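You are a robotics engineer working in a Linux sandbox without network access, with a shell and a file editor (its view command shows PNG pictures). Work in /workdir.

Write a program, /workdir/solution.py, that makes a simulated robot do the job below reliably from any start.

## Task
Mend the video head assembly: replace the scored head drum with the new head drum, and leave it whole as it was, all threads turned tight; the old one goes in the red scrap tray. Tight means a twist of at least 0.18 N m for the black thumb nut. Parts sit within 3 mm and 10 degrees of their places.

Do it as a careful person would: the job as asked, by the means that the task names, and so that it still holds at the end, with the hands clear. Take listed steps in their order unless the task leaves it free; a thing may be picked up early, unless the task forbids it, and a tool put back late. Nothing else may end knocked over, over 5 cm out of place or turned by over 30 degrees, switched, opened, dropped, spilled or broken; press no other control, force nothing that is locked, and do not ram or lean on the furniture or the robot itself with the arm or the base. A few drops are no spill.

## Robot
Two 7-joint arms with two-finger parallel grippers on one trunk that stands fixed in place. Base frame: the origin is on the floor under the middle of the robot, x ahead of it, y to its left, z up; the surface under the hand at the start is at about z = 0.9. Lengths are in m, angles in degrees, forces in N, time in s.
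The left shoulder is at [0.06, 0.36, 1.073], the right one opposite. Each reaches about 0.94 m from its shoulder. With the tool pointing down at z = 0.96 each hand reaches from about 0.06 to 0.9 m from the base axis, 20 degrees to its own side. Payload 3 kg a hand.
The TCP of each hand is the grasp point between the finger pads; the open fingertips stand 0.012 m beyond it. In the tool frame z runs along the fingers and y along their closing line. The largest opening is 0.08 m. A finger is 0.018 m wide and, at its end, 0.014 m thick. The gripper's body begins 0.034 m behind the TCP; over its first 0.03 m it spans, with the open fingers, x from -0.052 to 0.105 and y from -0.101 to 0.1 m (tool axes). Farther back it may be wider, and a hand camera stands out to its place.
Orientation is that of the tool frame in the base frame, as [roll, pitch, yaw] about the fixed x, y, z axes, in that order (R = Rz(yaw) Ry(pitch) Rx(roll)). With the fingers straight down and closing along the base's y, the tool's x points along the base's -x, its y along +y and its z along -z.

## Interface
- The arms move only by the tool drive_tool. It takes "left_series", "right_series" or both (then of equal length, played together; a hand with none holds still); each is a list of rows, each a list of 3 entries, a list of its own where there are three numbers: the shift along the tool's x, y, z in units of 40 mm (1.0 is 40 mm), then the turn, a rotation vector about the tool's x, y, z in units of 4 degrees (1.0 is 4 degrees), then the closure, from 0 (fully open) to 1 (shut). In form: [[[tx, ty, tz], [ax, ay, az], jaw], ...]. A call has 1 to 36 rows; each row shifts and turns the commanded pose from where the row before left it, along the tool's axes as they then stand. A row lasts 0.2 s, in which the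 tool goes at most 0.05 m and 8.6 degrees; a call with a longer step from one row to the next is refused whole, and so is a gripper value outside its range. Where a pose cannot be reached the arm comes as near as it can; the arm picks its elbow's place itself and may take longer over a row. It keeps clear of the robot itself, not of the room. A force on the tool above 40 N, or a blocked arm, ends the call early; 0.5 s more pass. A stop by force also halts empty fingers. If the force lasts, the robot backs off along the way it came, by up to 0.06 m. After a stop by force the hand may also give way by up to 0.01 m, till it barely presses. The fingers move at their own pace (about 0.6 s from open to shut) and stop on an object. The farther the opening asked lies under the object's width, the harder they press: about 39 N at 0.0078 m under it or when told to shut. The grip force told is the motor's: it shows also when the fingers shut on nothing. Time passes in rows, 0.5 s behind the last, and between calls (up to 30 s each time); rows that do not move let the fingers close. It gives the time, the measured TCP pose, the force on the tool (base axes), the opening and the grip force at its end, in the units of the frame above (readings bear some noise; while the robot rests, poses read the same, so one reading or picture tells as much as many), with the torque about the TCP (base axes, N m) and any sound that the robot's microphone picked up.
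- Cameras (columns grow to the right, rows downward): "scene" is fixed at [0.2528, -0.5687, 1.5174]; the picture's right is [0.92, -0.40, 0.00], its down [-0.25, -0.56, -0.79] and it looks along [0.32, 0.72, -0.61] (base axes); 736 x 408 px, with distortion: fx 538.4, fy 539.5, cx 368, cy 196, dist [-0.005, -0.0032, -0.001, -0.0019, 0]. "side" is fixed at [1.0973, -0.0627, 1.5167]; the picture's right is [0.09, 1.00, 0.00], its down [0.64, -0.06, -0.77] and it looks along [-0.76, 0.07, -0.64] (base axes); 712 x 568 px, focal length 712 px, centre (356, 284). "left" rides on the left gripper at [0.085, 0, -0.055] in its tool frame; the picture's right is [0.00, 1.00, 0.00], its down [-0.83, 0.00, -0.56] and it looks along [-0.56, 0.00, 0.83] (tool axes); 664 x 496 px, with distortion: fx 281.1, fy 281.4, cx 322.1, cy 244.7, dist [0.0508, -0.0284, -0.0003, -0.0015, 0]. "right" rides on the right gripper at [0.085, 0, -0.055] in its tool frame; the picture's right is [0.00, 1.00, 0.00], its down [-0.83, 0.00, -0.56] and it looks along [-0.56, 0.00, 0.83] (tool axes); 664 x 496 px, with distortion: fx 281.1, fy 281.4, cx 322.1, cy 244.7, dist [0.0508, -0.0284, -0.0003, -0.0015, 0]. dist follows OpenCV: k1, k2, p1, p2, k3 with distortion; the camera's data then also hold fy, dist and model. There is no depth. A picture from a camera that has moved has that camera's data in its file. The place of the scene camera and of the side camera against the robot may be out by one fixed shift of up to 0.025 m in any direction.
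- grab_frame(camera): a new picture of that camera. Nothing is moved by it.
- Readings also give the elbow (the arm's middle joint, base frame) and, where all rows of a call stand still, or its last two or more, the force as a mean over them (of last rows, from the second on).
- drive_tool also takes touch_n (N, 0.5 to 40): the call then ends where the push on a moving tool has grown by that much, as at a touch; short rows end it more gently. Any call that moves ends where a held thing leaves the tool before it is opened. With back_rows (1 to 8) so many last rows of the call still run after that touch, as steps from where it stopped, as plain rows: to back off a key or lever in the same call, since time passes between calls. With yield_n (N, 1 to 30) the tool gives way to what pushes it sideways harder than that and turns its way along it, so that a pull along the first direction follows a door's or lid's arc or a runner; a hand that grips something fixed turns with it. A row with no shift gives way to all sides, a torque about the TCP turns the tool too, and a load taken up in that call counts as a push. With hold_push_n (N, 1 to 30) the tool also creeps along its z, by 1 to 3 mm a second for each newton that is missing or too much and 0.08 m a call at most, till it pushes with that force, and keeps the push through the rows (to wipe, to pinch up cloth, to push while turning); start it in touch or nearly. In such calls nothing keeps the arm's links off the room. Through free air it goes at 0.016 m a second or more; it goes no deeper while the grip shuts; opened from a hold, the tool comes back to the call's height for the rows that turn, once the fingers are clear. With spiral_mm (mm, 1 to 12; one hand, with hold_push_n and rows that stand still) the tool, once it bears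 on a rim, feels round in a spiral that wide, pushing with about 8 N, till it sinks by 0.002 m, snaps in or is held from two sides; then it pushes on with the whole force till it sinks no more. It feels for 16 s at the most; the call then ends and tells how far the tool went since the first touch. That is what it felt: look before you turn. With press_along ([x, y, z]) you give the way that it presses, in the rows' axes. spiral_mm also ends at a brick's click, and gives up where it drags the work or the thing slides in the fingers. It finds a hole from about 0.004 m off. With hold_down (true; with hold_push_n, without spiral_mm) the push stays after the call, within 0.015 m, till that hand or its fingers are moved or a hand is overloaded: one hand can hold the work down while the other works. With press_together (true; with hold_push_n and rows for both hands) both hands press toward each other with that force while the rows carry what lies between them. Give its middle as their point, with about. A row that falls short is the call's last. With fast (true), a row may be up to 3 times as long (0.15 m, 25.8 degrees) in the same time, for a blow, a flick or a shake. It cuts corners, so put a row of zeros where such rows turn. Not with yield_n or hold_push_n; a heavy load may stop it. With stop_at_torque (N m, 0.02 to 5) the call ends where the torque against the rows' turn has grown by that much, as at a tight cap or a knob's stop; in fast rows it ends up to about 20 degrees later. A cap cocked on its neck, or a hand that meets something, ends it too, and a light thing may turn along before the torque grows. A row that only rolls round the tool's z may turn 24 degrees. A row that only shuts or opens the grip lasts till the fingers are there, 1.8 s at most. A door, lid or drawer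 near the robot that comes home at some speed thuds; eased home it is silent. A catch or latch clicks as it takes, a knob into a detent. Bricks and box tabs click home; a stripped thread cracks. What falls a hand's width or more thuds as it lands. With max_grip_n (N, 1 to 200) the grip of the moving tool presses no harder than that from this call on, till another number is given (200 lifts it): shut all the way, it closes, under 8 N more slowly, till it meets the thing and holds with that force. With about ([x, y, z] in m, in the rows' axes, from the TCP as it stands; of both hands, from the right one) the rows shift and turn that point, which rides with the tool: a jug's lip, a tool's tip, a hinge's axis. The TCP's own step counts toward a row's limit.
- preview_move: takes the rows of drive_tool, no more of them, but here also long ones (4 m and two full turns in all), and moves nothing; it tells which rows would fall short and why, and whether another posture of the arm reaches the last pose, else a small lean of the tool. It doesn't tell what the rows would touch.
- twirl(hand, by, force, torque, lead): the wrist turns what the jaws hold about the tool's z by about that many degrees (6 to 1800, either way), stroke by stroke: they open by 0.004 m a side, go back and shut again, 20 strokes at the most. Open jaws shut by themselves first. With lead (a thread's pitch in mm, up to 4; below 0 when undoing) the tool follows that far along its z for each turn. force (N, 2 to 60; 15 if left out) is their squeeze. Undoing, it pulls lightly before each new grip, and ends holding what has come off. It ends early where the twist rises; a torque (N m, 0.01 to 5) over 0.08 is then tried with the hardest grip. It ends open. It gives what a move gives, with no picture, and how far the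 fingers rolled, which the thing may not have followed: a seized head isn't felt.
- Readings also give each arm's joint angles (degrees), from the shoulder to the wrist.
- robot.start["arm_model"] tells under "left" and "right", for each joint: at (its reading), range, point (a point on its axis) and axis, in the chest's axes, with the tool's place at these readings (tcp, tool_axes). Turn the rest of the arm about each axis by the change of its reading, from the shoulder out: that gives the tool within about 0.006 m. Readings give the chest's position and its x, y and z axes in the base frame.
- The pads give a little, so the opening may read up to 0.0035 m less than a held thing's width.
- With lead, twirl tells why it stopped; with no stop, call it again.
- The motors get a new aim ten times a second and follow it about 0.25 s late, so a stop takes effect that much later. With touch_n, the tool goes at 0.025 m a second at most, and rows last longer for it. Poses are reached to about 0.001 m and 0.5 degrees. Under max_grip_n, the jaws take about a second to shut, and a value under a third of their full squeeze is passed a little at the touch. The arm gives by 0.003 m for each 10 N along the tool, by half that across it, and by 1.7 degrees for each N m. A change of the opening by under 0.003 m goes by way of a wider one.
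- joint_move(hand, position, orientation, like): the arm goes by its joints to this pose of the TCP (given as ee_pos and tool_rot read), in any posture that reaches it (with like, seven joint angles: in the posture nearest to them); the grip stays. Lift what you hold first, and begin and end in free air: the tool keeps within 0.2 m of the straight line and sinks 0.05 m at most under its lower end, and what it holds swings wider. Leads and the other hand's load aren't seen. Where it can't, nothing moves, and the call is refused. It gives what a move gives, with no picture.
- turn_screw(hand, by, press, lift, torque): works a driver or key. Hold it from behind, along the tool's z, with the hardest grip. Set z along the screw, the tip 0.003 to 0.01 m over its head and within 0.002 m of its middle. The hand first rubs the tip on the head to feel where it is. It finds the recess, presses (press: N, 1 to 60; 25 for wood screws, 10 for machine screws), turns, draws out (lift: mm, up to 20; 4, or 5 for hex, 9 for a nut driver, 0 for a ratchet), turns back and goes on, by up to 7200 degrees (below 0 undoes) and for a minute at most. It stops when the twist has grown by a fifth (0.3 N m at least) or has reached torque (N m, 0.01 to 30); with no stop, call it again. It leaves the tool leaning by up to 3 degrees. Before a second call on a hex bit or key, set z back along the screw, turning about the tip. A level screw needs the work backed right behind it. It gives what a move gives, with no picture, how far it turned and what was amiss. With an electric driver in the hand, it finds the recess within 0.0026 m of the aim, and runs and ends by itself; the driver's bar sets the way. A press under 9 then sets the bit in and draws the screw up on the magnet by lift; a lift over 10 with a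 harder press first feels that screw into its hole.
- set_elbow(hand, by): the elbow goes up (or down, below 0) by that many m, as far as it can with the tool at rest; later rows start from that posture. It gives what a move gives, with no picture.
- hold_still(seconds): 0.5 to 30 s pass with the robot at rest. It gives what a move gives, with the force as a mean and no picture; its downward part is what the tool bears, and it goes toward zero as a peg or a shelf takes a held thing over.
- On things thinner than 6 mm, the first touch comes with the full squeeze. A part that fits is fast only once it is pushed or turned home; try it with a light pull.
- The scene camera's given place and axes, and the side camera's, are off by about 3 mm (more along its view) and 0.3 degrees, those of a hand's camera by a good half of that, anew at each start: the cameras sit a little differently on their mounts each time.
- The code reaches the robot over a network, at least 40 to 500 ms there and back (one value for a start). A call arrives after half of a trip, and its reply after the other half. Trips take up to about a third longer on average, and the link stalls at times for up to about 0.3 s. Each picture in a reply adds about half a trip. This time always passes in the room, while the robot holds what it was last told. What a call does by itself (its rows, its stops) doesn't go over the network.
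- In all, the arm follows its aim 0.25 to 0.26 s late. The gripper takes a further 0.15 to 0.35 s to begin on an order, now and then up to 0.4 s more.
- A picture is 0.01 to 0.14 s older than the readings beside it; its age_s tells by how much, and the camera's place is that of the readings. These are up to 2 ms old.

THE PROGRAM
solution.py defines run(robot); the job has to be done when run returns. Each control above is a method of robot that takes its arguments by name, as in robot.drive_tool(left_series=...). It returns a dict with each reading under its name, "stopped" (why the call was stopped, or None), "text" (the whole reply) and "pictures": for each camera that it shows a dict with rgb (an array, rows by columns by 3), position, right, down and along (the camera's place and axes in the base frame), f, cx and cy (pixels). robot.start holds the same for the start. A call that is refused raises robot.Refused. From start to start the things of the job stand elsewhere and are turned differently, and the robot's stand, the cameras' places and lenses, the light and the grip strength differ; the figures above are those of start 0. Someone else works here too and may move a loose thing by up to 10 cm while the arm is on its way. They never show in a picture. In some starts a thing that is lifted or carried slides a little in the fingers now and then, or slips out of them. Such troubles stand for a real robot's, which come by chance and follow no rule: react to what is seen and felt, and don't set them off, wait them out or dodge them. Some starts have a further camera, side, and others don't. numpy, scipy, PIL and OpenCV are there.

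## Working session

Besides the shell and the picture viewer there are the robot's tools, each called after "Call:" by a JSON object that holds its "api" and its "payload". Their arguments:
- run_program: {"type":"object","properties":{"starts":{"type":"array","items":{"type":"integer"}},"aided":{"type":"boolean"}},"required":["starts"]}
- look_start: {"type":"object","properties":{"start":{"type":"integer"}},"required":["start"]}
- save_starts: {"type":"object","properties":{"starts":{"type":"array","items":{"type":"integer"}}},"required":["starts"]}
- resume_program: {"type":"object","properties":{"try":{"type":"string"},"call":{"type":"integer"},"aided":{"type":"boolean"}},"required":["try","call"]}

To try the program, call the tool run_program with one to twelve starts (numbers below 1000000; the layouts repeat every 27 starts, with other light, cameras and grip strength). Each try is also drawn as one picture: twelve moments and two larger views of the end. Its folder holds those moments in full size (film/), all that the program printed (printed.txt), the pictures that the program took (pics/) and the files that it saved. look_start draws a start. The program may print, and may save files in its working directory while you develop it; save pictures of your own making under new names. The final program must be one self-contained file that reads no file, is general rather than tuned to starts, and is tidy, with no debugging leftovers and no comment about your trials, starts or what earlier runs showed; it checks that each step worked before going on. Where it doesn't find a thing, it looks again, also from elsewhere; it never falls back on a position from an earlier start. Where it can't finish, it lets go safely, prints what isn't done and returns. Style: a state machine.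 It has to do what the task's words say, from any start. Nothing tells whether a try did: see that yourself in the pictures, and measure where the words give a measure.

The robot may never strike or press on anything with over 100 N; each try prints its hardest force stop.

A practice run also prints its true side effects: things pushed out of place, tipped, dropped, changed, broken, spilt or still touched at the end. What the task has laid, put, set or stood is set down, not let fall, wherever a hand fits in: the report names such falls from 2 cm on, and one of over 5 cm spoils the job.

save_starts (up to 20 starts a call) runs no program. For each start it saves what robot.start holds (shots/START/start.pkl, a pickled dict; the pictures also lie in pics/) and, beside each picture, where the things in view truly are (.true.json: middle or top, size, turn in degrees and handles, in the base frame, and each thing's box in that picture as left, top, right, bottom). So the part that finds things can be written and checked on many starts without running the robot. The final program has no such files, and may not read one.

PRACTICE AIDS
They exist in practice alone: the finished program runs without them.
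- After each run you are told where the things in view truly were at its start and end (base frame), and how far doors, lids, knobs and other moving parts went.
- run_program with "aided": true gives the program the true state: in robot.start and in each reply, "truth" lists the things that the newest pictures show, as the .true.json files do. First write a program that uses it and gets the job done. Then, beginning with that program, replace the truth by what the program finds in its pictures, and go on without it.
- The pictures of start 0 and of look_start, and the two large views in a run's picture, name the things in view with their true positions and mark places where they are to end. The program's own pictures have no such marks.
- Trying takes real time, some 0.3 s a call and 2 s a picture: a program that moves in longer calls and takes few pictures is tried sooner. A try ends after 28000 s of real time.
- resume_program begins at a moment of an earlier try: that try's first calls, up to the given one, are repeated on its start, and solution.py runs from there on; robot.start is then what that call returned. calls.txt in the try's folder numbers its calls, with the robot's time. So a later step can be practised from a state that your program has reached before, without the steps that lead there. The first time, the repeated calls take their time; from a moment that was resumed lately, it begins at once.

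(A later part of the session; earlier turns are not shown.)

Call:
{"api": "run_program", "payload": {"starts": [100,101,102,103,104,105,106,107,108,109,110,111]}}

```text
start 100: the program ran to its end; ended at 755 s after 194 calls; force stops 0; side effects: none; picture: runs/041_start100/film.png
truly, at the start (base frame, m): video head stand middle [0.653, -0.065, 0.946], turned -71.0 degrees; new head drum middle [0.72, 0.171, 0.908], turned 103.0 degrees; brass flywheel disc middle [0.654, -0.068, 0.972], turned -71.0 degrees; black thumb nut middle [0.654, -0.068, 0.985], turned -71.0 degrees; orange brush arm middle [0.645, -0.041, 0.991], turned -71.0 degrees; scored head drum middle [0.654, -0.068, 0.958], turned -71.0 degrees; red scrap tray top [0.758, -0.246, 0.904], turned -95.0 degrees; rechargeable cell middle [0.863, 0.19, 0.93], turned -90.0 degrees; rechargeable cell middle [0.863, 0.14, 0.93], turned -90.0 degrees; rechargeable cell middle [0.863, 0.24, 0.93], turned -90.0 degrees; red scrap tray middle [0.758, -0.246, 0.912], turned -95.0 degrees; cell block middle [0.88, 0.19, 0.912], turned -90.0 degrees; rechargeable cell middle [0.897, 0.19, 0.93], turned -90.0 degrees; rechargeable cell middle [0.897, 0.24, 0.93], turned -90.0 degrees; cell tester test key middle [0.867, 0.04, 0.921], slid to -0.0 (shut 0.0, open 0.002); lens cloth middle [0.673, -0.422, 0.9]
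truly, at the end (base frame, m): video head stand middle [0.653, -0.065, 0.946], turned -72.0 degrees; new head drum middle [0.654, -0.068, 0.958], turned -71.0 degrees; brass flywheel disc middle [0.654, -0.068, 0.972], turned -83.0 degrees; black thumb nut middle [0.654, -0.067, 0.985], turned 24.0 degrees; orange brush arm middle [0.644, -0.041, 0.991], turned -72.0 degrees; scored head drum middle [0.758, -0.247, 0.912], turned -60.0 degrees; red scrap tray top [0.758, -0.246, 0.904], turned -95.0 degrees; lens cloth middle [0.673, -0.422, 0.9]; tape drawer middle [0.729, -0.45, 0.775], slid to 0.0 (shut 0.0, open 0.36)
truly, parts that move: cell tester test key slides from 0 (shut) to 2 (open) mm: -0 at the start, -0 to -0 on the way, -0 at the end; media drawer slides from 0 (shut) to 360 (open) mm: 0 at the start, 0 to 0 on the way, 0 at the end; tape drawer slides from 0 (shut) to 360 (open) mm: 0 at the start, 0 to 0 on the way, 0 at the end; parcel scale tare button slides from 0 (shut) to 2 (open) mm: -0 at the start, -0 to -0 on the way, -0 at the end
The thumb nut bears 0.29 N m.
Done: the new drum is in, the nut is tight and the scored drum lies in the tray.

start 101: the program ran to its end; ended at 708 s after 211 calls; force stops 0; side effects: none; picture: runs/041_start101/film.png
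truly, at the start (base frame, m): video head stand middle [0.671, 0.015, 0.946], turned -89.0 degrees; new head drum middle [0.715, 0.178, 0.908], turned -91.0 degrees; brass flywheel disc middle [0.671, 0.012, 0.972], turned -89.0 degrees; black thumb nut middle [0.671, 0.012, 0.985], turned -89.0 degrees; orange brush arm middle [0.67, 0.041, 0.991], turned -89.0 degrees; scored head drum middle [0.671, 0.012, 0.958], turned -89.0 degrees; red scrap tray top [0.753, -0.135, 0.904], turned -69.0 degrees; red scrap tray middle [0.753, -0.135, 0.912], turned -69.0 degrees; lens cloth middle [0.723, -0.322, 0.9]
truly, at the end (base frame, m): video head stand middle [0.671, 0.015, 0.946], turned -89.0 degrees; new head drum middle [0.671, 0.012, 0.958], turned -90.0 degrees; brass flywheel disc middle [0.671, 0.012, 0.972], turned -97.0 degrees; black thumb nut middle [0.671, 0.012, 0.985], turned 36.0 degrees; orange brush arm middle [0.67, 0.041, 0.991], turned -89.0 degrees; scored head drum middle [0.753, -0.136, 0.912], turned -44.0 degrees; red scrap tray top [0.753, -0.135, 0.904], turned -69.0 degrees; lens cloth middle [0.723, -0.322, 0.9]
truly, parts that move: cell tester test key slides from 0 (shut) to 2 (open) mm: -0 at the start, -0 to -0 on the way, -0 at the end; media drawer slides from 0 (shut) to 360 (open) mm: 0 at the start, 0 to 0 on the way, 0 at the end; parcel scale tare button slides from 0 (shut) to 2 (open) mm: -0 at the start, -0 to -0 on the way, -0 at the end
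The thumb nut bears 0.30 N m.
Done: the new drum is in, the nut is tight and the scored drum lies in the tray.

start 102: the program ran to its end; ended at 698 s after 202 calls; force stops 0; side effects: none; picture: runs/041_start102/film.png
truly, at the start (base frame, m): video head stand middle [0.682, 0.102, 0.946], turned -79.0 degrees; new head drum middle [0.741, 0.249, 0.908], turned -3.0 degrees; brass flywheel disc middle [0.682, 0.099, 0.972], turned -79.0 degrees; black thumb nut middle [0.682, 0.099, 0.985], turned -79.0 degrees; orange brush arm middle [0.677, 0.127, 0.991], turned -79.0 degrees; scored head drum middle [0.682, 0.099, 0.958], turned -79.0 degrees; red scrap tray top [0.743, -0.106, 0.904], turned -83.0 degrees; lens cloth middle [0.673, -0.272, 0.9]; red scrap tray middle [0.743, -0.106, 0.912], turned -83.0 degrees
truly, at the end (base frame, m): video head stand middle [0.681, 0.102, 0.946], turned -79.0 degrees; new head drum middle [0.681, 0.099, 0.958], turned -79.0 degrees; brass flywheel disc middle [0.681, 0.099, 0.972], turned -85.0 degrees; black thumb nut middle [0.681, 0.099, 0.985], turned 13.0 degrees; orange brush arm middle [0.676, 0.127, 0.991], turned -79.0 degrees; scored head drum middle [0.742, -0.107, 0.912], turned -149.0 degrees; red scrap tray top [0.743, -0.106, 0.904], turned -83.0 degrees; lens cloth middle [0.673, -0.272, 0.9]
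truly, parts that move: cell tester test key slides from 0 (shut) to 2 (open) mm: -0 at the start, -0 to -0 on the way, -0 at the end; media drawer slides from 0 (shut) to 360 (open) mm: 0 at the start, 0 to 0 on the way, 0 at the end; parcel scale tare button slides from 0 (shut) to 2 (open) mm: -0 at the start, -0 to -0 on the way, -0 at the end
The thumb nut bears 0.40 N m.
Done: the new drum is in, the nut is tight and the scored drum lies in the tray.

start 103: the program ran to its end; ended at 703 s after 192 calls; force stops 0; side effects: none; picture: runs/041_start103/film.png
truly, at the start (base frame, m): video head stand middle [0.678, 0.017, 0.946], turned -78.0 degrees; new head drum middle [0.562, 0.22, 0.908], turned 165.0 degrees; brass flywheel disc middle [0.679, 0.014, 0.972], turned -78.0 degrees; black thumb nut middle [0.679, 0.014, 0.985], turned -78.0 degrees; orange brush arm middle [0.673, 0.042, 0.991], turned -78.0 degrees; scored head drum middle [0.679, 0.014, 0.958], turned -78.0 degrees; red scrap tray top [0.627, -0.135, 0.904], turned -78.0 degrees; red scrap tray middle [0.627, -0.135, 0.912], turned -78.0 degrees; lens cloth middle [0.623, -0.322, 0.9]; rechargeable cell middle [0.813, 0.29, 0.93], turned -90.0 degrees; rechargeable cell middle [0.813, 0.34, 0.93], turned -90.0 degrees; rechargeable cell middle [0.813, 0.24, 0.93], turned -90.0 degrees; rechargeable cell middle [0.847, 0.29, 0.93], turned -90.0 degrees; cell block middle [0.83, 0.29, 0.912], turned -90.0 degrees; rechargeable cell middle [0.847, 0.34, 0.93], turned -90.0 degrees; camera battery middle [0.82, 0.43, 0.936], turned -90.0 degrees
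truly, at the end (base frame, m): video head stand middle [0.678, 0.017, 0.946], turned -79.0 degrees; new head drum middle [0.678, 0.014, 0.958], turned -78.0 degrees; brass flywheel disc middle [0.679, 0.014, 0.972], turned -81.0 degrees; black thumb nut middle [0.678, 0.014, 0.985], turned 38.0 degrees; orange brush arm middle [0.672, 0.041, 0.991], turned -81.0 degrees; scored head drum middle [0.628, -0.135, 0.912], turned -174.0 degrees; red scrap tray top [0.627, -0.135, 0.904], turned -78.0 degrees; lens cloth middle [0.623, -0.322, 0.9]; tape drawer middle [0.679, -0.35, 0.775], slid to 0.0 (shut 0.0, open 0.36); camera battery middle [0.82, 0.5, 0.936], turned -90.0 degrees; camera battery middle [0.82, 0.43, 0.936], turned -90.0 degrees; red scrap tray middle [0.627, -0.135, 0.912], turned -78.0 degrees; rechargeable cell middle [0.813, 0.34, 0.93], turned -90.0 degrees
truly, parts that move: cell tester test key slides from 0 (shut) to 2 (open) mm: -0 at the start, -0 to -0 on the way, -0 at the end; parcel scale tare button slides from 0 (shut) to 2 (open) mm: -0 at the start, -0 to -0 on the way, -0 at the end; tape drawer slides from 0 (shut) to 360 (open) mm: 0 at the start, 0 to 0 on the way, 0 at the end
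The thumb nut bears 0.35 N m.
Done: the new drum is in, the nut is tight and the scored drum lies in the tray.

start 104: the program ran to its end; ended at 780 s after 235 calls; force stops 0; side effects: none; picture: runs/041_start104/film.png
truly, at the start (base frame, m): video head stand middle [0.746, -0.124, 0.946], turned -88.0 degrees; new head drum middle [0.731, 0.022, 0.908], turned -150.0 degrees; brass flywheel disc middle [0.746, -0.127, 0.972], turned -88.0 degrees; black thumb nut middle [0.746, -0.127, 0.985], turned -88.0 degrees; orange brush arm middle [0.745, -0.098, 0.991], turned -88.0 degrees; scored head drum middle [0.746, -0.127, 0.958], turned -88.0 degrees; red scrap tray top [0.782, -0.274, 0.904], turned -81.0 degrees; red scrap tray middle [0.782, -0.274, 0.912], turned -81.0 degrees; lens cloth middle [0.773, -0.472, 0.9]
truly, at the end (base frame, m): video head stand middle [0.746, -0.124, 0.946], turned -88.0 degrees; new head drum middle [0.747, -0.127, 0.958], turned -88.0 degrees; brass flywheel disc middle [0.747, -0.127, 0.972], turned 175.0 degrees; black thumb nut middle [0.746, -0.127, 0.985], turned -49.0 degrees; orange brush arm middle [0.746, -0.098, 0.991], turned -88.0 degrees; scored head drum middle [0.783, -0.274, 0.912], turned -127.0 degrees; red scrap tray top [0.782, -0.274, 0.904], turned -81.0 degrees; lens cloth middle [0.773, -0.472, 0.9]
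truly, parts that move: cell tester test key slides from 0 (shut) to 2 (open) mm: -0 at the start, -0 to -0 on the way, -0 at the end; media drawer slides from 0 (shut) to 360 (open) mm: 0 at the start, 0 to 0 on the way, 0 at the end; parcel scale tare button slides from 0 (shut) to 2 (open) mm: -0 at the start, -0 to -0 on the way, -0 at the end; tape drawer slides from 0 (shut) to 360 (open) mm: 0 at the start, 0 to 0 on the way, 0 at the end
Trying again: the flywheel slipped out of the fingers
The thumb nut bears 0.31 N m.
Done: the new drum is in, the nut is tight and the scored drum lies in the tray.

start 105: the program ran to its end; ended at 745 s after 239 calls; force stops 0; side effects: none; picture: runs/041_start105/film.png
truly, at the start (base frame, m): video head stand middle [0.756, -0.128, 0.946], turned -106.0 degrees; new head drum middle [0.733, 0.099, 0.908], turned -7.0 degrees; brass flywheel disc middle [0.755, -0.131, 0.972], turned -106.0 degrees; black thumb nut middle [0.755, -0.131, 0.985], turned -106.0 degrees; orange brush arm middle [0.763, -0.104, 0.991], turned -106.0 degrees; scored head drum middle [0.755, -0.131, 0.958], turned -106.0 degrees; red scrap tray top [0.752, -0.298, 0.904], turned -62.0 degrees; red scrap tray middle [0.752, -0.298, 0.912], turned -62.0 degrees; rechargeable cell middle [0.963, 0.19, 0.93], turned -90.0 degrees
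truly, at the end (base frame, m): video head stand middle [0.756, -0.128, 0.946], turned -105.0 degrees; new head drum middle [0.755, -0.131, 0.958], turned -105.0 degrees; brass flywheel disc middle [0.755, -0.132, 0.972], turned -59.0 degrees; black thumb nut middle [0.755, -0.131, 0.985], turned 132.0 degrees; orange brush arm middle [0.763, -0.104, 0.991], turned -105.0 degrees; scored head drum middle [0.754, -0.297, 0.912], turned -148.0 degrees; red scrap tray top [0.752, -0.298, 0.904], turned -62.0 degrees; lens cloth middle [0.773, -0.472, 0.9]; red scrap tray middle [0.752, -0.298, 0.912], turned -62.0 degrees
truly, parts that move: cell tester test key slides from 0 (shut) to 2 (open) mm: -0 at the start, -0 to -0 on the way, -0 at the end; media drawer slides from 0 (shut) to 360 (open) mm: 0 at the start, 0 to 0 on the way, 0 at the end; parcel scale tare button slides from 0 (shut) to 2 (open) mm: -0 at the start, -0 to -0 on the way, -0 at the end; tape drawer slides from 0 (shut) to 360 (open) mm: 0 at the start, 0 to 0 on the way, 0 at the end
Trying again: the new drum needs another grasp
The thumb nut bears 0.32 N m.
Done: the new drum is in, the nut is tight and the scored drum lies in the tray.

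start 106: the program ran to its end; ended at 703 s after 213 calls; force stops 0; side effects: none; picture: runs/041_start106/film.png
truly, at the start (base frame, m): video head stand middle [0.665, -0.072, 0.946], turned -57.0 degrees; new head drum middle [0.579, 0.072, 0.908], turned -40.0 degrees; brass flywheel disc middle [0.667, -0.075, 0.972], turned -57.0 degrees; black thumb nut middle [0.667, -0.075, 0.985], turned -57.0 degrees; orange brush arm middle [0.651, -0.051, 0.991], turned -57.0 degrees; scored head drum middle [0.667, -0.075, 0.958], turned -57.0 degrees; red scrap tray top [0.632, -0.241, 0.904], turned -64.0 degrees; lens cloth middle [0.623, -0.422, 0.9]; red scrap tray middle [0.632, -0.241, 0.912], turned -64.0 degrees; rechargeable cell middle [0.813, 0.19, 0.93], turned -90.0 degrees; rechargeable cell middle [0.813, 0.14, 0.93], turned -90.0 degrees; rechargeable cell middle [0.813, 0.24, 0.93], turned -90.0 degrees; rechargeable cell middle [0.847, 0.19, 0.93], turned -90.0 degrees; rechargeable cell middle [0.847, 0.24, 0.93], turned -90.0 degrees; cell block middle [0.83, 0.19, 0.912], turned -90.0 degrees; camera battery middle [0.82, 0.33, 0.936], turned -90.0 degrees
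truly, at the end (base frame, m): video head stand middle [0.665, -0.072, 0.946], turned -57.0 degrees; new head drum middle [0.667, -0.075, 0.958], turned -57.0 degrees; brass flywheel disc middle [0.667, -0.075, 0.972], turned -58.0 degrees; black thumb nut middle [0.667, -0.075, 0.985], turned 37.0 degrees; orange brush arm middle [0.651, -0.051, 0.991], turned -58.0 degrees; scored head drum middle [0.633, -0.244, 0.912], turned -100.0 degrees; red scrap tray top [0.632, -0.241, 0.904], turned -64.0 degrees; lens cloth middle [0.623, -0.422, 0.9]; red scrap tray middle [0.632, -0.241, 0.912], turned -64.0 degrees; tape drawer middle [0.679, -0.45, 0.775], slid to 0.0 (shut 0.0, open 0.36); camera battery middle [0.82, 0.4, 0.936], turned -90.0 degrees
truly, parts that move: cell tester test key slides from 0 (shut) to 2 (open) mm: -0 at the start, -0 to -0 on the way, -0 at the end; media drawer slides from 0 (shut) to 360 (open) mm: 0 at the start, 0 to 0 on the way, 0 at the end; parcel scale tare button slides from 0 (shut) to 2 (open) mm: -0 at the start, -0 to -0 on the way, -0 at the end; tape drawer slides from 0 (shut) to 360 (open) mm: 0 at the start, 0 to 0 on the way, 0 at the end
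The thumb nut bears 0.28 N m.
Done: the new drum is in, the nut is tight and the scored drum lies in the tray.

start 107: the program ran to its end; ended at 742 s after 224 calls; force stops 0; side effects: none; picture: runs/041_start107/film.png
truly, at the start (base frame, m): video head stand middle [0.568, -0.086, 0.946], turned -83.0 degrees; new head drum middle [0.766, -0.101, 0.908], turned -82.0 degrees; brass flywheel disc middle [0.569, -0.089, 0.972], turned -83.0 degrees; black thumb nut middle [0.569, -0.089, 0.985], turned -83.0 degrees; orange brush arm middle [0.565, -0.061, 0.991], turned -83.0 degrees; scored head drum middle [0.569, -0.089, 0.958], turned -83.0 degrees; red scrap tray top [0.713, -0.262, 0.904], turned -92.0 degrees; rechargeable cell middle [0.813, 0.14, 0.93], turned -90.0 degrees; rechargeable cell middle [0.813, 0.19, 0.93], turned -90.0 degrees; rechargeable cell middle [0.813, 0.24, 0.93], turned -90.0 degrees; cell tester test key middle [0.817, 0.04, 0.921], slid to -0.0 (shut 0.0, open 0.002); rechargeable cell middle [0.847, 0.19, 0.93], turned -90.0 degrees; cell block middle [0.83, 0.19, 0.912], turned -90.0 degrees; rechargeable cell middle [0.847, 0.24, 0.93], turned -90.0 degrees; lens cloth middle [0.623, -0.422, 0.9]; cell tester middle [0.85, 0.04, 0.918], turned -90.0 degrees
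truly, at the end (base frame, m): video head stand middle [0.568, -0.086, 0.946], turned -83.0 degrees; new head drum middle [0.569, -0.089, 0.958], turned -83.0 degrees; brass flywheel disc middle [0.568, -0.089, 0.972], turned -94.0 degrees; black thumb nut middle [0.569, -0.089, 0.985], turned 13.0 degrees; orange brush arm middle [0.565, -0.061, 0.991], turned -83.0 degrees; scored head drum middle [0.712, -0.261, 0.912], turned 133.0 degrees; red scrap tray top [0.713, -0.262, 0.904], turned -92.0 degrees; lens cloth middle [0.623, -0.422, 0.9]; tape drawer middle [0.679, -0.45, 0.775], slid to 0.0 (shut 0.0, open 0.36); red scrap tray middle [0.713, -0.262, 0.912], turned -92.0 degrees; camera battery middle [0.82, 0.4, 0.936], turned -90.0 degrees
truly, parts that move: cell tester test key slides from 0 (shut) to 2 (open) mm: -0 at the start, -0 to -0 on the way, -0 at the end; parcel scale tare button slides from 0 (shut) to 2 (open) mm: -0 at the start, -0 to -0 on the way, -0 at the end; label printer power switch turns from -7 (shut) to 7 (open) degrees: -7 at the start, -7 to -7 on the way, -7 at the end; label printer print key slides from 0 (shut) to 2 (open) mm: -0 at the start, -0 to -0 on the way, -0 at the end; media drawer slides from 0 (shut) to 360 (open) mm: 0 at the start, 0 to 0 on the way, 0 at the end; tape drawer slides from 0 (shut) to 360 (open) mm: 0 at the start, 0 to 0 on the way, 0 at the end
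Trying again: the flywheel slipped out of the fingers
The thumb nut bears 0.39 N m.
Done: the new drum is in, the nut is tight and the scored drum lies in the tray.

start 108: the program ran to its end; ended at 702 s after 208 calls; force stops 0; side effects: none; picture: runs/041_start108/film.png
truly, at the start (base frame, m): video head stand middle [0.6, -0.017, 0.946], turned -115.0 degrees; new head drum middle [0.555, 0.146, 0.908], turned -53.0 degrees; brass flywheel disc middle [0.599, -0.02, 0.972], turned -115.0 degrees; black thumb nut middle [0.599, -0.02, 0.985], turned -115.0 degrees; orange brush arm middle [0.611, 0.006, 0.991], turned -115.0 degrees; scored head drum middle [0.599, -0.02, 0.958], turned -115.0 degrees; red scrap tray top [0.657, -0.21, 0.904], turned -96.0 degrees; red scrap tray middle [0.657, -0.21, 0.912], turned -96.0 degrees; lens cloth middle [0.623, -0.372, 0.9]; rechargeable cell middle [0.813, 0.29, 0.93], turned -90.0 degrees; rechargeable cell middle [0.813, 0.24, 0.93], turned -90.0 degrees; rechargeable cell middle [0.813, 0.19, 0.93], turned -90.0 degrees; camera battery middle [0.82, 0.38, 0.936], turned -90.0 degrees; rechargeable cell middle [0.847, 0.29, 0.93], turned -90.0 degrees; rechargeable cell middle [0.847, 0.24, 0.93], turned -90.0 degrees; cell block middle [0.83, 0.24, 0.912], turned -90.0 degrees
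truly, at the end (base frame, m): video head stand middle [0.6, -0.017, 0.946], turned -115.0 degrees; new head drum middle [0.599, -0.02, 0.958], turned -115.0 degrees; brass flywheel disc middle [0.598, -0.02, 0.972], turned 163.0 degrees; black thumb nut middle [0.599, -0.02, 0.985], turned 39.0 degrees; orange brush arm middle [0.611, 0.006, 0.991], turned -115.0 degrees; scored head drum middle [0.657, -0.208, 0.912], turned -81.0 degrees; red scrap tray top [0.657, -0.21, 0.904], turned -96.0 degrees; lens cloth middle [0.623, -0.372, 0.9]; red scrap tray middle [0.657, -0.21, 0.912], turned -96.0 degrees; tape drawer middle [0.679, -0.4, 0.775], slid to 0.0 (shut 0.0, open 0.36); camera battery middle [0.82, 0.45, 0.936], turned -90.0 degrees; camera battery middle [0.82, 0.38, 0.936], turned -90.0 degrees
truly, parts that move: cell tester test key slides from 0 (shut) to 2 (open) mm: -0 at the start, -0 to -0 on the way, -0 at the end; tape drawer slides from 0 (shut) to 360 (open) mm: 0 at the start, 0 to 0 on the way, 0 at the end
Trying again: the thumb nut has moved
The thumb nut bears 0.29 N m.
Done: the new drum is in, the nut is tight and the scored drum lies in the tray.

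start 109: the program ran to its end; ended at 686 s after 191 calls; force stops 0; side effects: none; picture: runs/041_start109/film.png
truly, at the start (base frame, m): video head stand middle [0.766, 0.114, 0.946], turned -103.0 degrees; new head drum middle [0.807, 0.243, 0.908], turned -16.0 degrees; brass flywheel disc middle [0.765, 0.111, 0.972], turned -103.0 degrees; black thumb nut middle [0.765, 0.111, 0.985], turned -103.0 degrees; orange brush arm middle [0.772, 0.139, 0.991], turned -103.0 degrees; scored head drum middle [0.765, 0.111, 0.958], turned -103.0 degrees; red scrap tray top [0.703, -0.059, 0.904], turned -86.0 degrees; lens cloth middle [0.723, -0.272, 0.9]; red scrap tray middle [0.703, -0.059, 0.912], turned -86.0 degrees
truly, at the end (base frame, m): video head stand middle [0.766, 0.114, 0.946], turned -103.0 degrees; new head drum middle [0.765, 0.111, 0.958], turned -103.0 degrees; brass flywheel disc middle [0.765, 0.111, 0.972], turned -109.0 degrees; black thumb nut middle [0.765, 0.111, 0.985], turned 31.0 degrees; orange brush arm middle [0.771, 0.139, 0.991], turned -103.0 degrees; scored head drum middle [0.704, -0.06, 0.912], turned -112.0 degrees; red scrap tray top [0.703, -0.059, 0.904], turned -86.0 degrees; lens cloth middle [0.723, -0.272, 0.9]
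truly, parts that move: cell tester test key slides from 0 (shut) to 2 (open) mm: -0 at the start, -0 to -0 on the way, -0 at the end; tape drawer slides from 0 (shut) to 360 (open) mm: 0 at the start, 0 to 0 on the way, 0 at the end; parcel scale tare button slides from 0 (shut) to 2 (open) mm: -0 at the start, -0 to -0 on the way, -0 at the end
The thumb nut bears 0.35 N m.
Done: the new drum is in, the nut is tight and the scored drum lies in the tray.

start 110: the program ran to its end; ended at 759 s after 247 calls; force stops 0; side effects: none; picture: runs/041_start110/film.png
truly, at the start (base frame, m): video head stand middle [0.688, -0.065, 0.946], turned -111.0 degrees; new head drum middle [0.838, 0.062, 0.908], turned -62.0 degrees; brass flywheel disc middle [0.687, -0.068, 0.972], turned -111.0 degrees; black thumb nut middle [0.687, -0.068, 0.985], turned -111.0 degrees; orange brush arm middle [0.698, -0.041, 0.991], turned -111.0 degrees; scored head drum middle [0.687, -0.068, 0.958], turned -111.0 degrees; red scrap tray top [0.72, -0.241, 0.904], turned -83.0 degrees; red scrap tray middle [0.72, -0.241, 0.912], turned -83.0 degrees
truly, at the end (base frame, m): video head stand middle [0.689, -0.065, 0.946], turned -111.0 degrees; new head drum middle [0.688, -0.068, 0.958], turned -115.0 degrees; brass flywheel disc middle [0.687, -0.067, 0.972], turned -127.0 degrees; black thumb nut middle [0.687, -0.068, 0.985], turned -92.0 degrees; orange brush arm middle [0.698, -0.041, 0.991], turned -111.0 degrees; scored head drum middle [0.719, -0.24, 0.912], turned -68.0 degrees; red scrap tray top [0.72, -0.241, 0.904], turned -83.0 degrees; lens cloth middle [0.723, -0.422, 0.9]; red scrap tray middle [0.72, -0.241, 0.912], turned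 -83.0 degrees
truly, parts that move: media drawer slides from 0 (shut) to 360 (open) mm: 0 at the start, 0 to 0 on the way, 0 at the end; cell tester test key slides from 0 (shut) to 2 (open) mm: -0 at the start, -0 to -0 on the way, -0 at the end; parcel scale tare button slides from 0 (shut) to 2 (open) mm: -0 at the start, -0 to -0 on the way, -0 at the end
Trying again: the new drum needs another grasp
Trying again: the flywheel slipped out of the fingers
Trying again: the thumb nut needs another approach
The thumb nut bears 0.27 N m.
Done: the new drum is in, the nut is tight and the scored drum lies in the tray.

start 111: the program ran to its end; ended at 715 s after 235 calls; force stops 0; side effects: none; picture: runs/041_start111/film.png
truly, at the start (base frame, m): video head stand middle [0.637, -0.094, 0.946], turned -111.0 degrees; new head drum middle [0.79, -0.008, 0.908], turned 127.0 degrees; brass flywheel disc middle [0.636, -0.097, 0.972], turned -111.0 degrees; black thumb nut middle [0.636, -0.097, 0.985], turned -111.0 degrees; orange brush arm middle [0.646, -0.07, 0.991], turned -111.0 degrees; scored head drum middle [0.636, -0.097, 0.958], turned -111.0 degrees; red scrap tray top [0.783, -0.135, 0.904], turned -172.0 degrees; lens cloth middle [0.673, -0.472, 0.9]; rechargeable cell middle [0.863, 0.19, 0.93], turned -90.0 degrees; rechargeable cell middle [0.863, 0.14, 0.93], turned -90.0 degrees; rechargeable cell middle [0.863, 0.09, 0.93], turned -90.0 degrees; camera battery middle [0.87, 0.28, 0.936], turned -90.0 degrees
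truly, at the end (base frame, m): video head stand middle [0.637, -0.094, 0.946], turned -111.0 degrees; new head drum middle [0.635, -0.097, 0.958], turned -111.0 degrees; brass flywheel disc middle [0.635, -0.097, 0.972], turned -117.0 degrees; black thumb nut middle [0.636, -0.097, 0.985], turned 24.0 degrees; orange brush arm middle [0.646, -0.071, 0.991], turned -111.0 degrees; scored head drum middle [0.783, -0.136, 0.912], turned 133.0 degrees; red scrap tray top [0.783, -0.135, 0.904], turned -172.0 degrees; lens cloth middle [0.673, -0.472, 0.9]; tape drawer middle [0.729, -0.5, 0.775], slid to 0.0 (shut 0.0, open 0.36)
truly, parts that move: cell tester test key slides from 0 (shut) to 2 (open) mm: -0 at the start, -0 to -0 on the way, -0 at the end; media drawer slides from 0 (shut) to 360 (open) mm: 0 at the start, 0 to 0 on the way, 0 at the end; parcel scale tare button slides from 0 (shut) to 2 (open) mm: -0 at the start, -0 to -0 on the way, -0 at the end; label printer power switch turns from -7 (shut) to 7 (open) degrees: -7 at the start, -7 to -7 on the way, -7 at the end; label printer print key slides from 0 (shut) to 2 (open) mm: -0 at the start, -0 to -0 on the way, -0 at the end; tape drawer slides from 0 (shut) to 360 (open) mm: 0 at the start, 0 to 0 on the way, 0 at the end
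Trying again: the new drum has turned
Trying again: the new drum needs another grasp
The thumb nut bears 0.28 N m.
Done: the new drum is in, the nut is tight and the scored drum lies in the tray.
```

View /workdir/runs/041_start110/film.png

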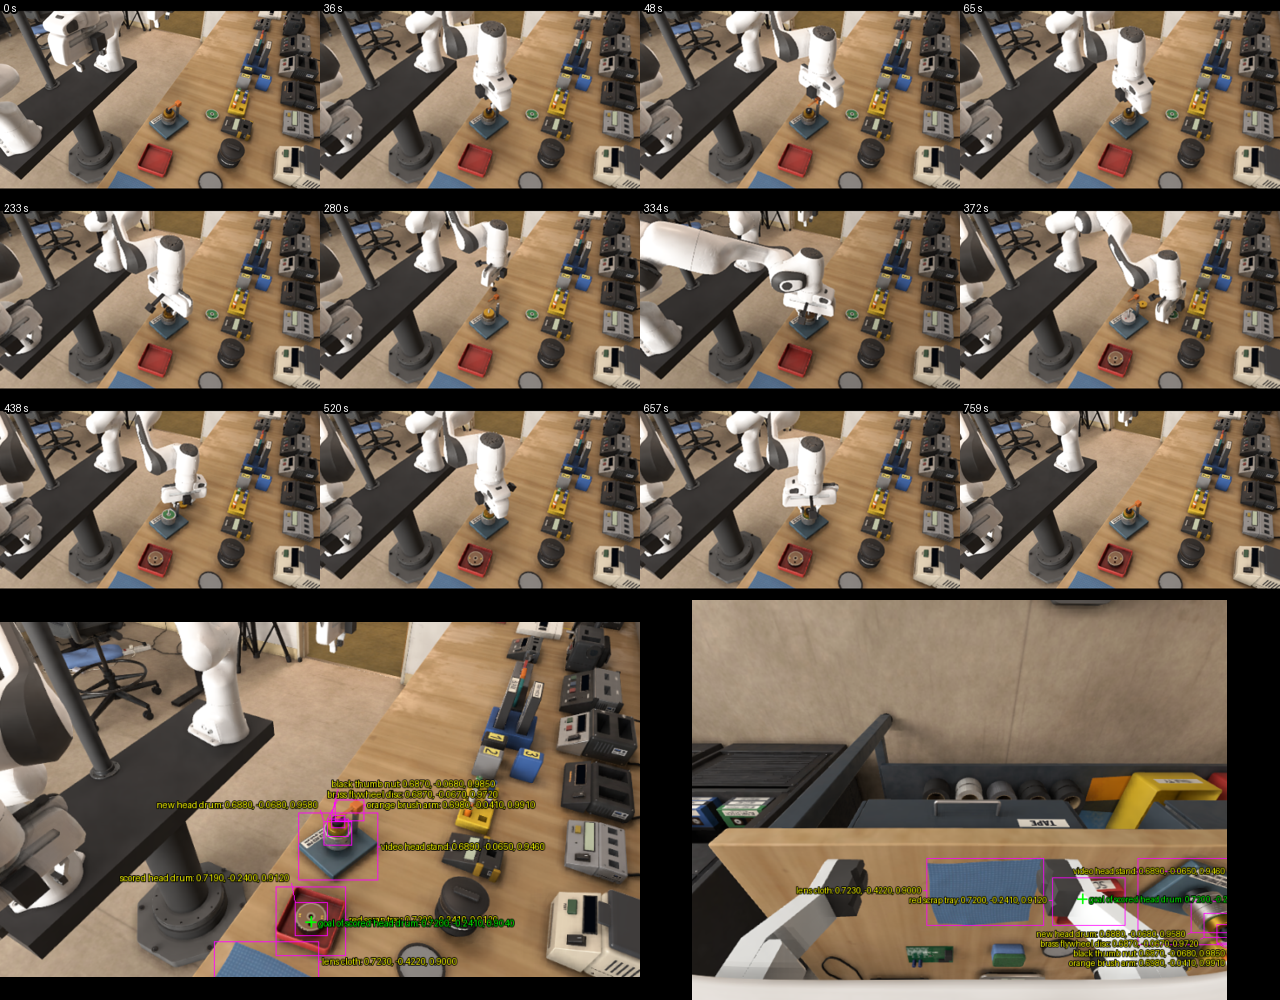

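```bash
cd /workdir && ls runs/041_start110 runs/041_start110/film && head -c 1500 runs/041_start110/calls.txt; cp solution.py final_v2.py; rm -rf src_v4; cp -r src src_v4
```

```text
runs/041_start110:
calls.txt
film
film.png
pics
printed.txt
solution.py

runs/041_start110/film:
00_0s.png
01_36s.png
02_48s.png
03_65s.png
04_233s.png
05_280s.png
06_334s.png
07_372s.png
08_438s.png
09_520s.png
10_657s.png
11_759s.png
1 1.4 s drive_tool
2 1.6 s grab_frame
3 1.9 s grab_frame
4 4.4 s drive_tool
5 4.5 s grab_frame
6 4.8 s grab_frame
7 21.4 s drive_tool
8 26.2 s drive_tool
9 26.3 s grab_frame
10 29.5 s drive_tool
11 29.6 s grab_frame
12 33.0 s drive_tool
13 33.2 s grab_frame
14 35.6 s drive_tool
15 37.1 s drive_tool
16 37.2 s grab_frame
17 39.1 s drive_tool
18 42.1 s drive_tool
19 42.9 s drive_tool
20 43.7 s drive_tool
21 45.3 s drive_tool
22 47.5 s drive_tool
23 50.9 s drive_tool
24 51.0 s grab_frame
25 53.8 s drive_tool
26 55.7 s drive_tool
27 57.3 s drive_tool
28 58.7 s drive_tool
29 58.8 s grab_frame
30 60.3 s drive_tool
31 63.5 s drive_tool
32 63.6 s grab_frame
33 64.7 s drive_tool
34 66.8 s drive_tool
35 68.4 s drive_tool
36 107.5 s twirl
37 170.8 s twirl
38 233.3 s twirl
39 265.4 s twirl
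40 266.7 s drive_tool
41 267.9 s drive_tool
42 272.5 s drive_tool
43 272.6 s grab_frame
44 275.2 s drive_tool
45 277.0 s drive_tool
46 278.3 s drive_tool
47 279.7 s drive_tool
48 279.8 s grab_frame
49 281.4 s drive_tool
50 285.3 s drive_tool
51 285.4 s grab_frame
52 286.7 s drive_tool
53 288.7 s drive_tool
54 290.3 s drive_tool
55 292.9 s drive_tool
56 296.0 s drive_tool
57 296.2 s grab_frame
58 298.9 s drive_tool
59 300.8 s drive_tool
60 302.4 s drive_tool
61 303.8 s drive_tool
62 303.9 s grab_frame
63 305.7 s drive_tool
64 309.7 s drive_tool
65 317.0 s drive_tool
66 317.2 s grab_frame
67 320.6 s drive_tool
68 320.7 s grab_frame
69 324.0 s drive_tool
70 324.1 s grab_frame
71 325.9 s drive_tool
72 327.2
```

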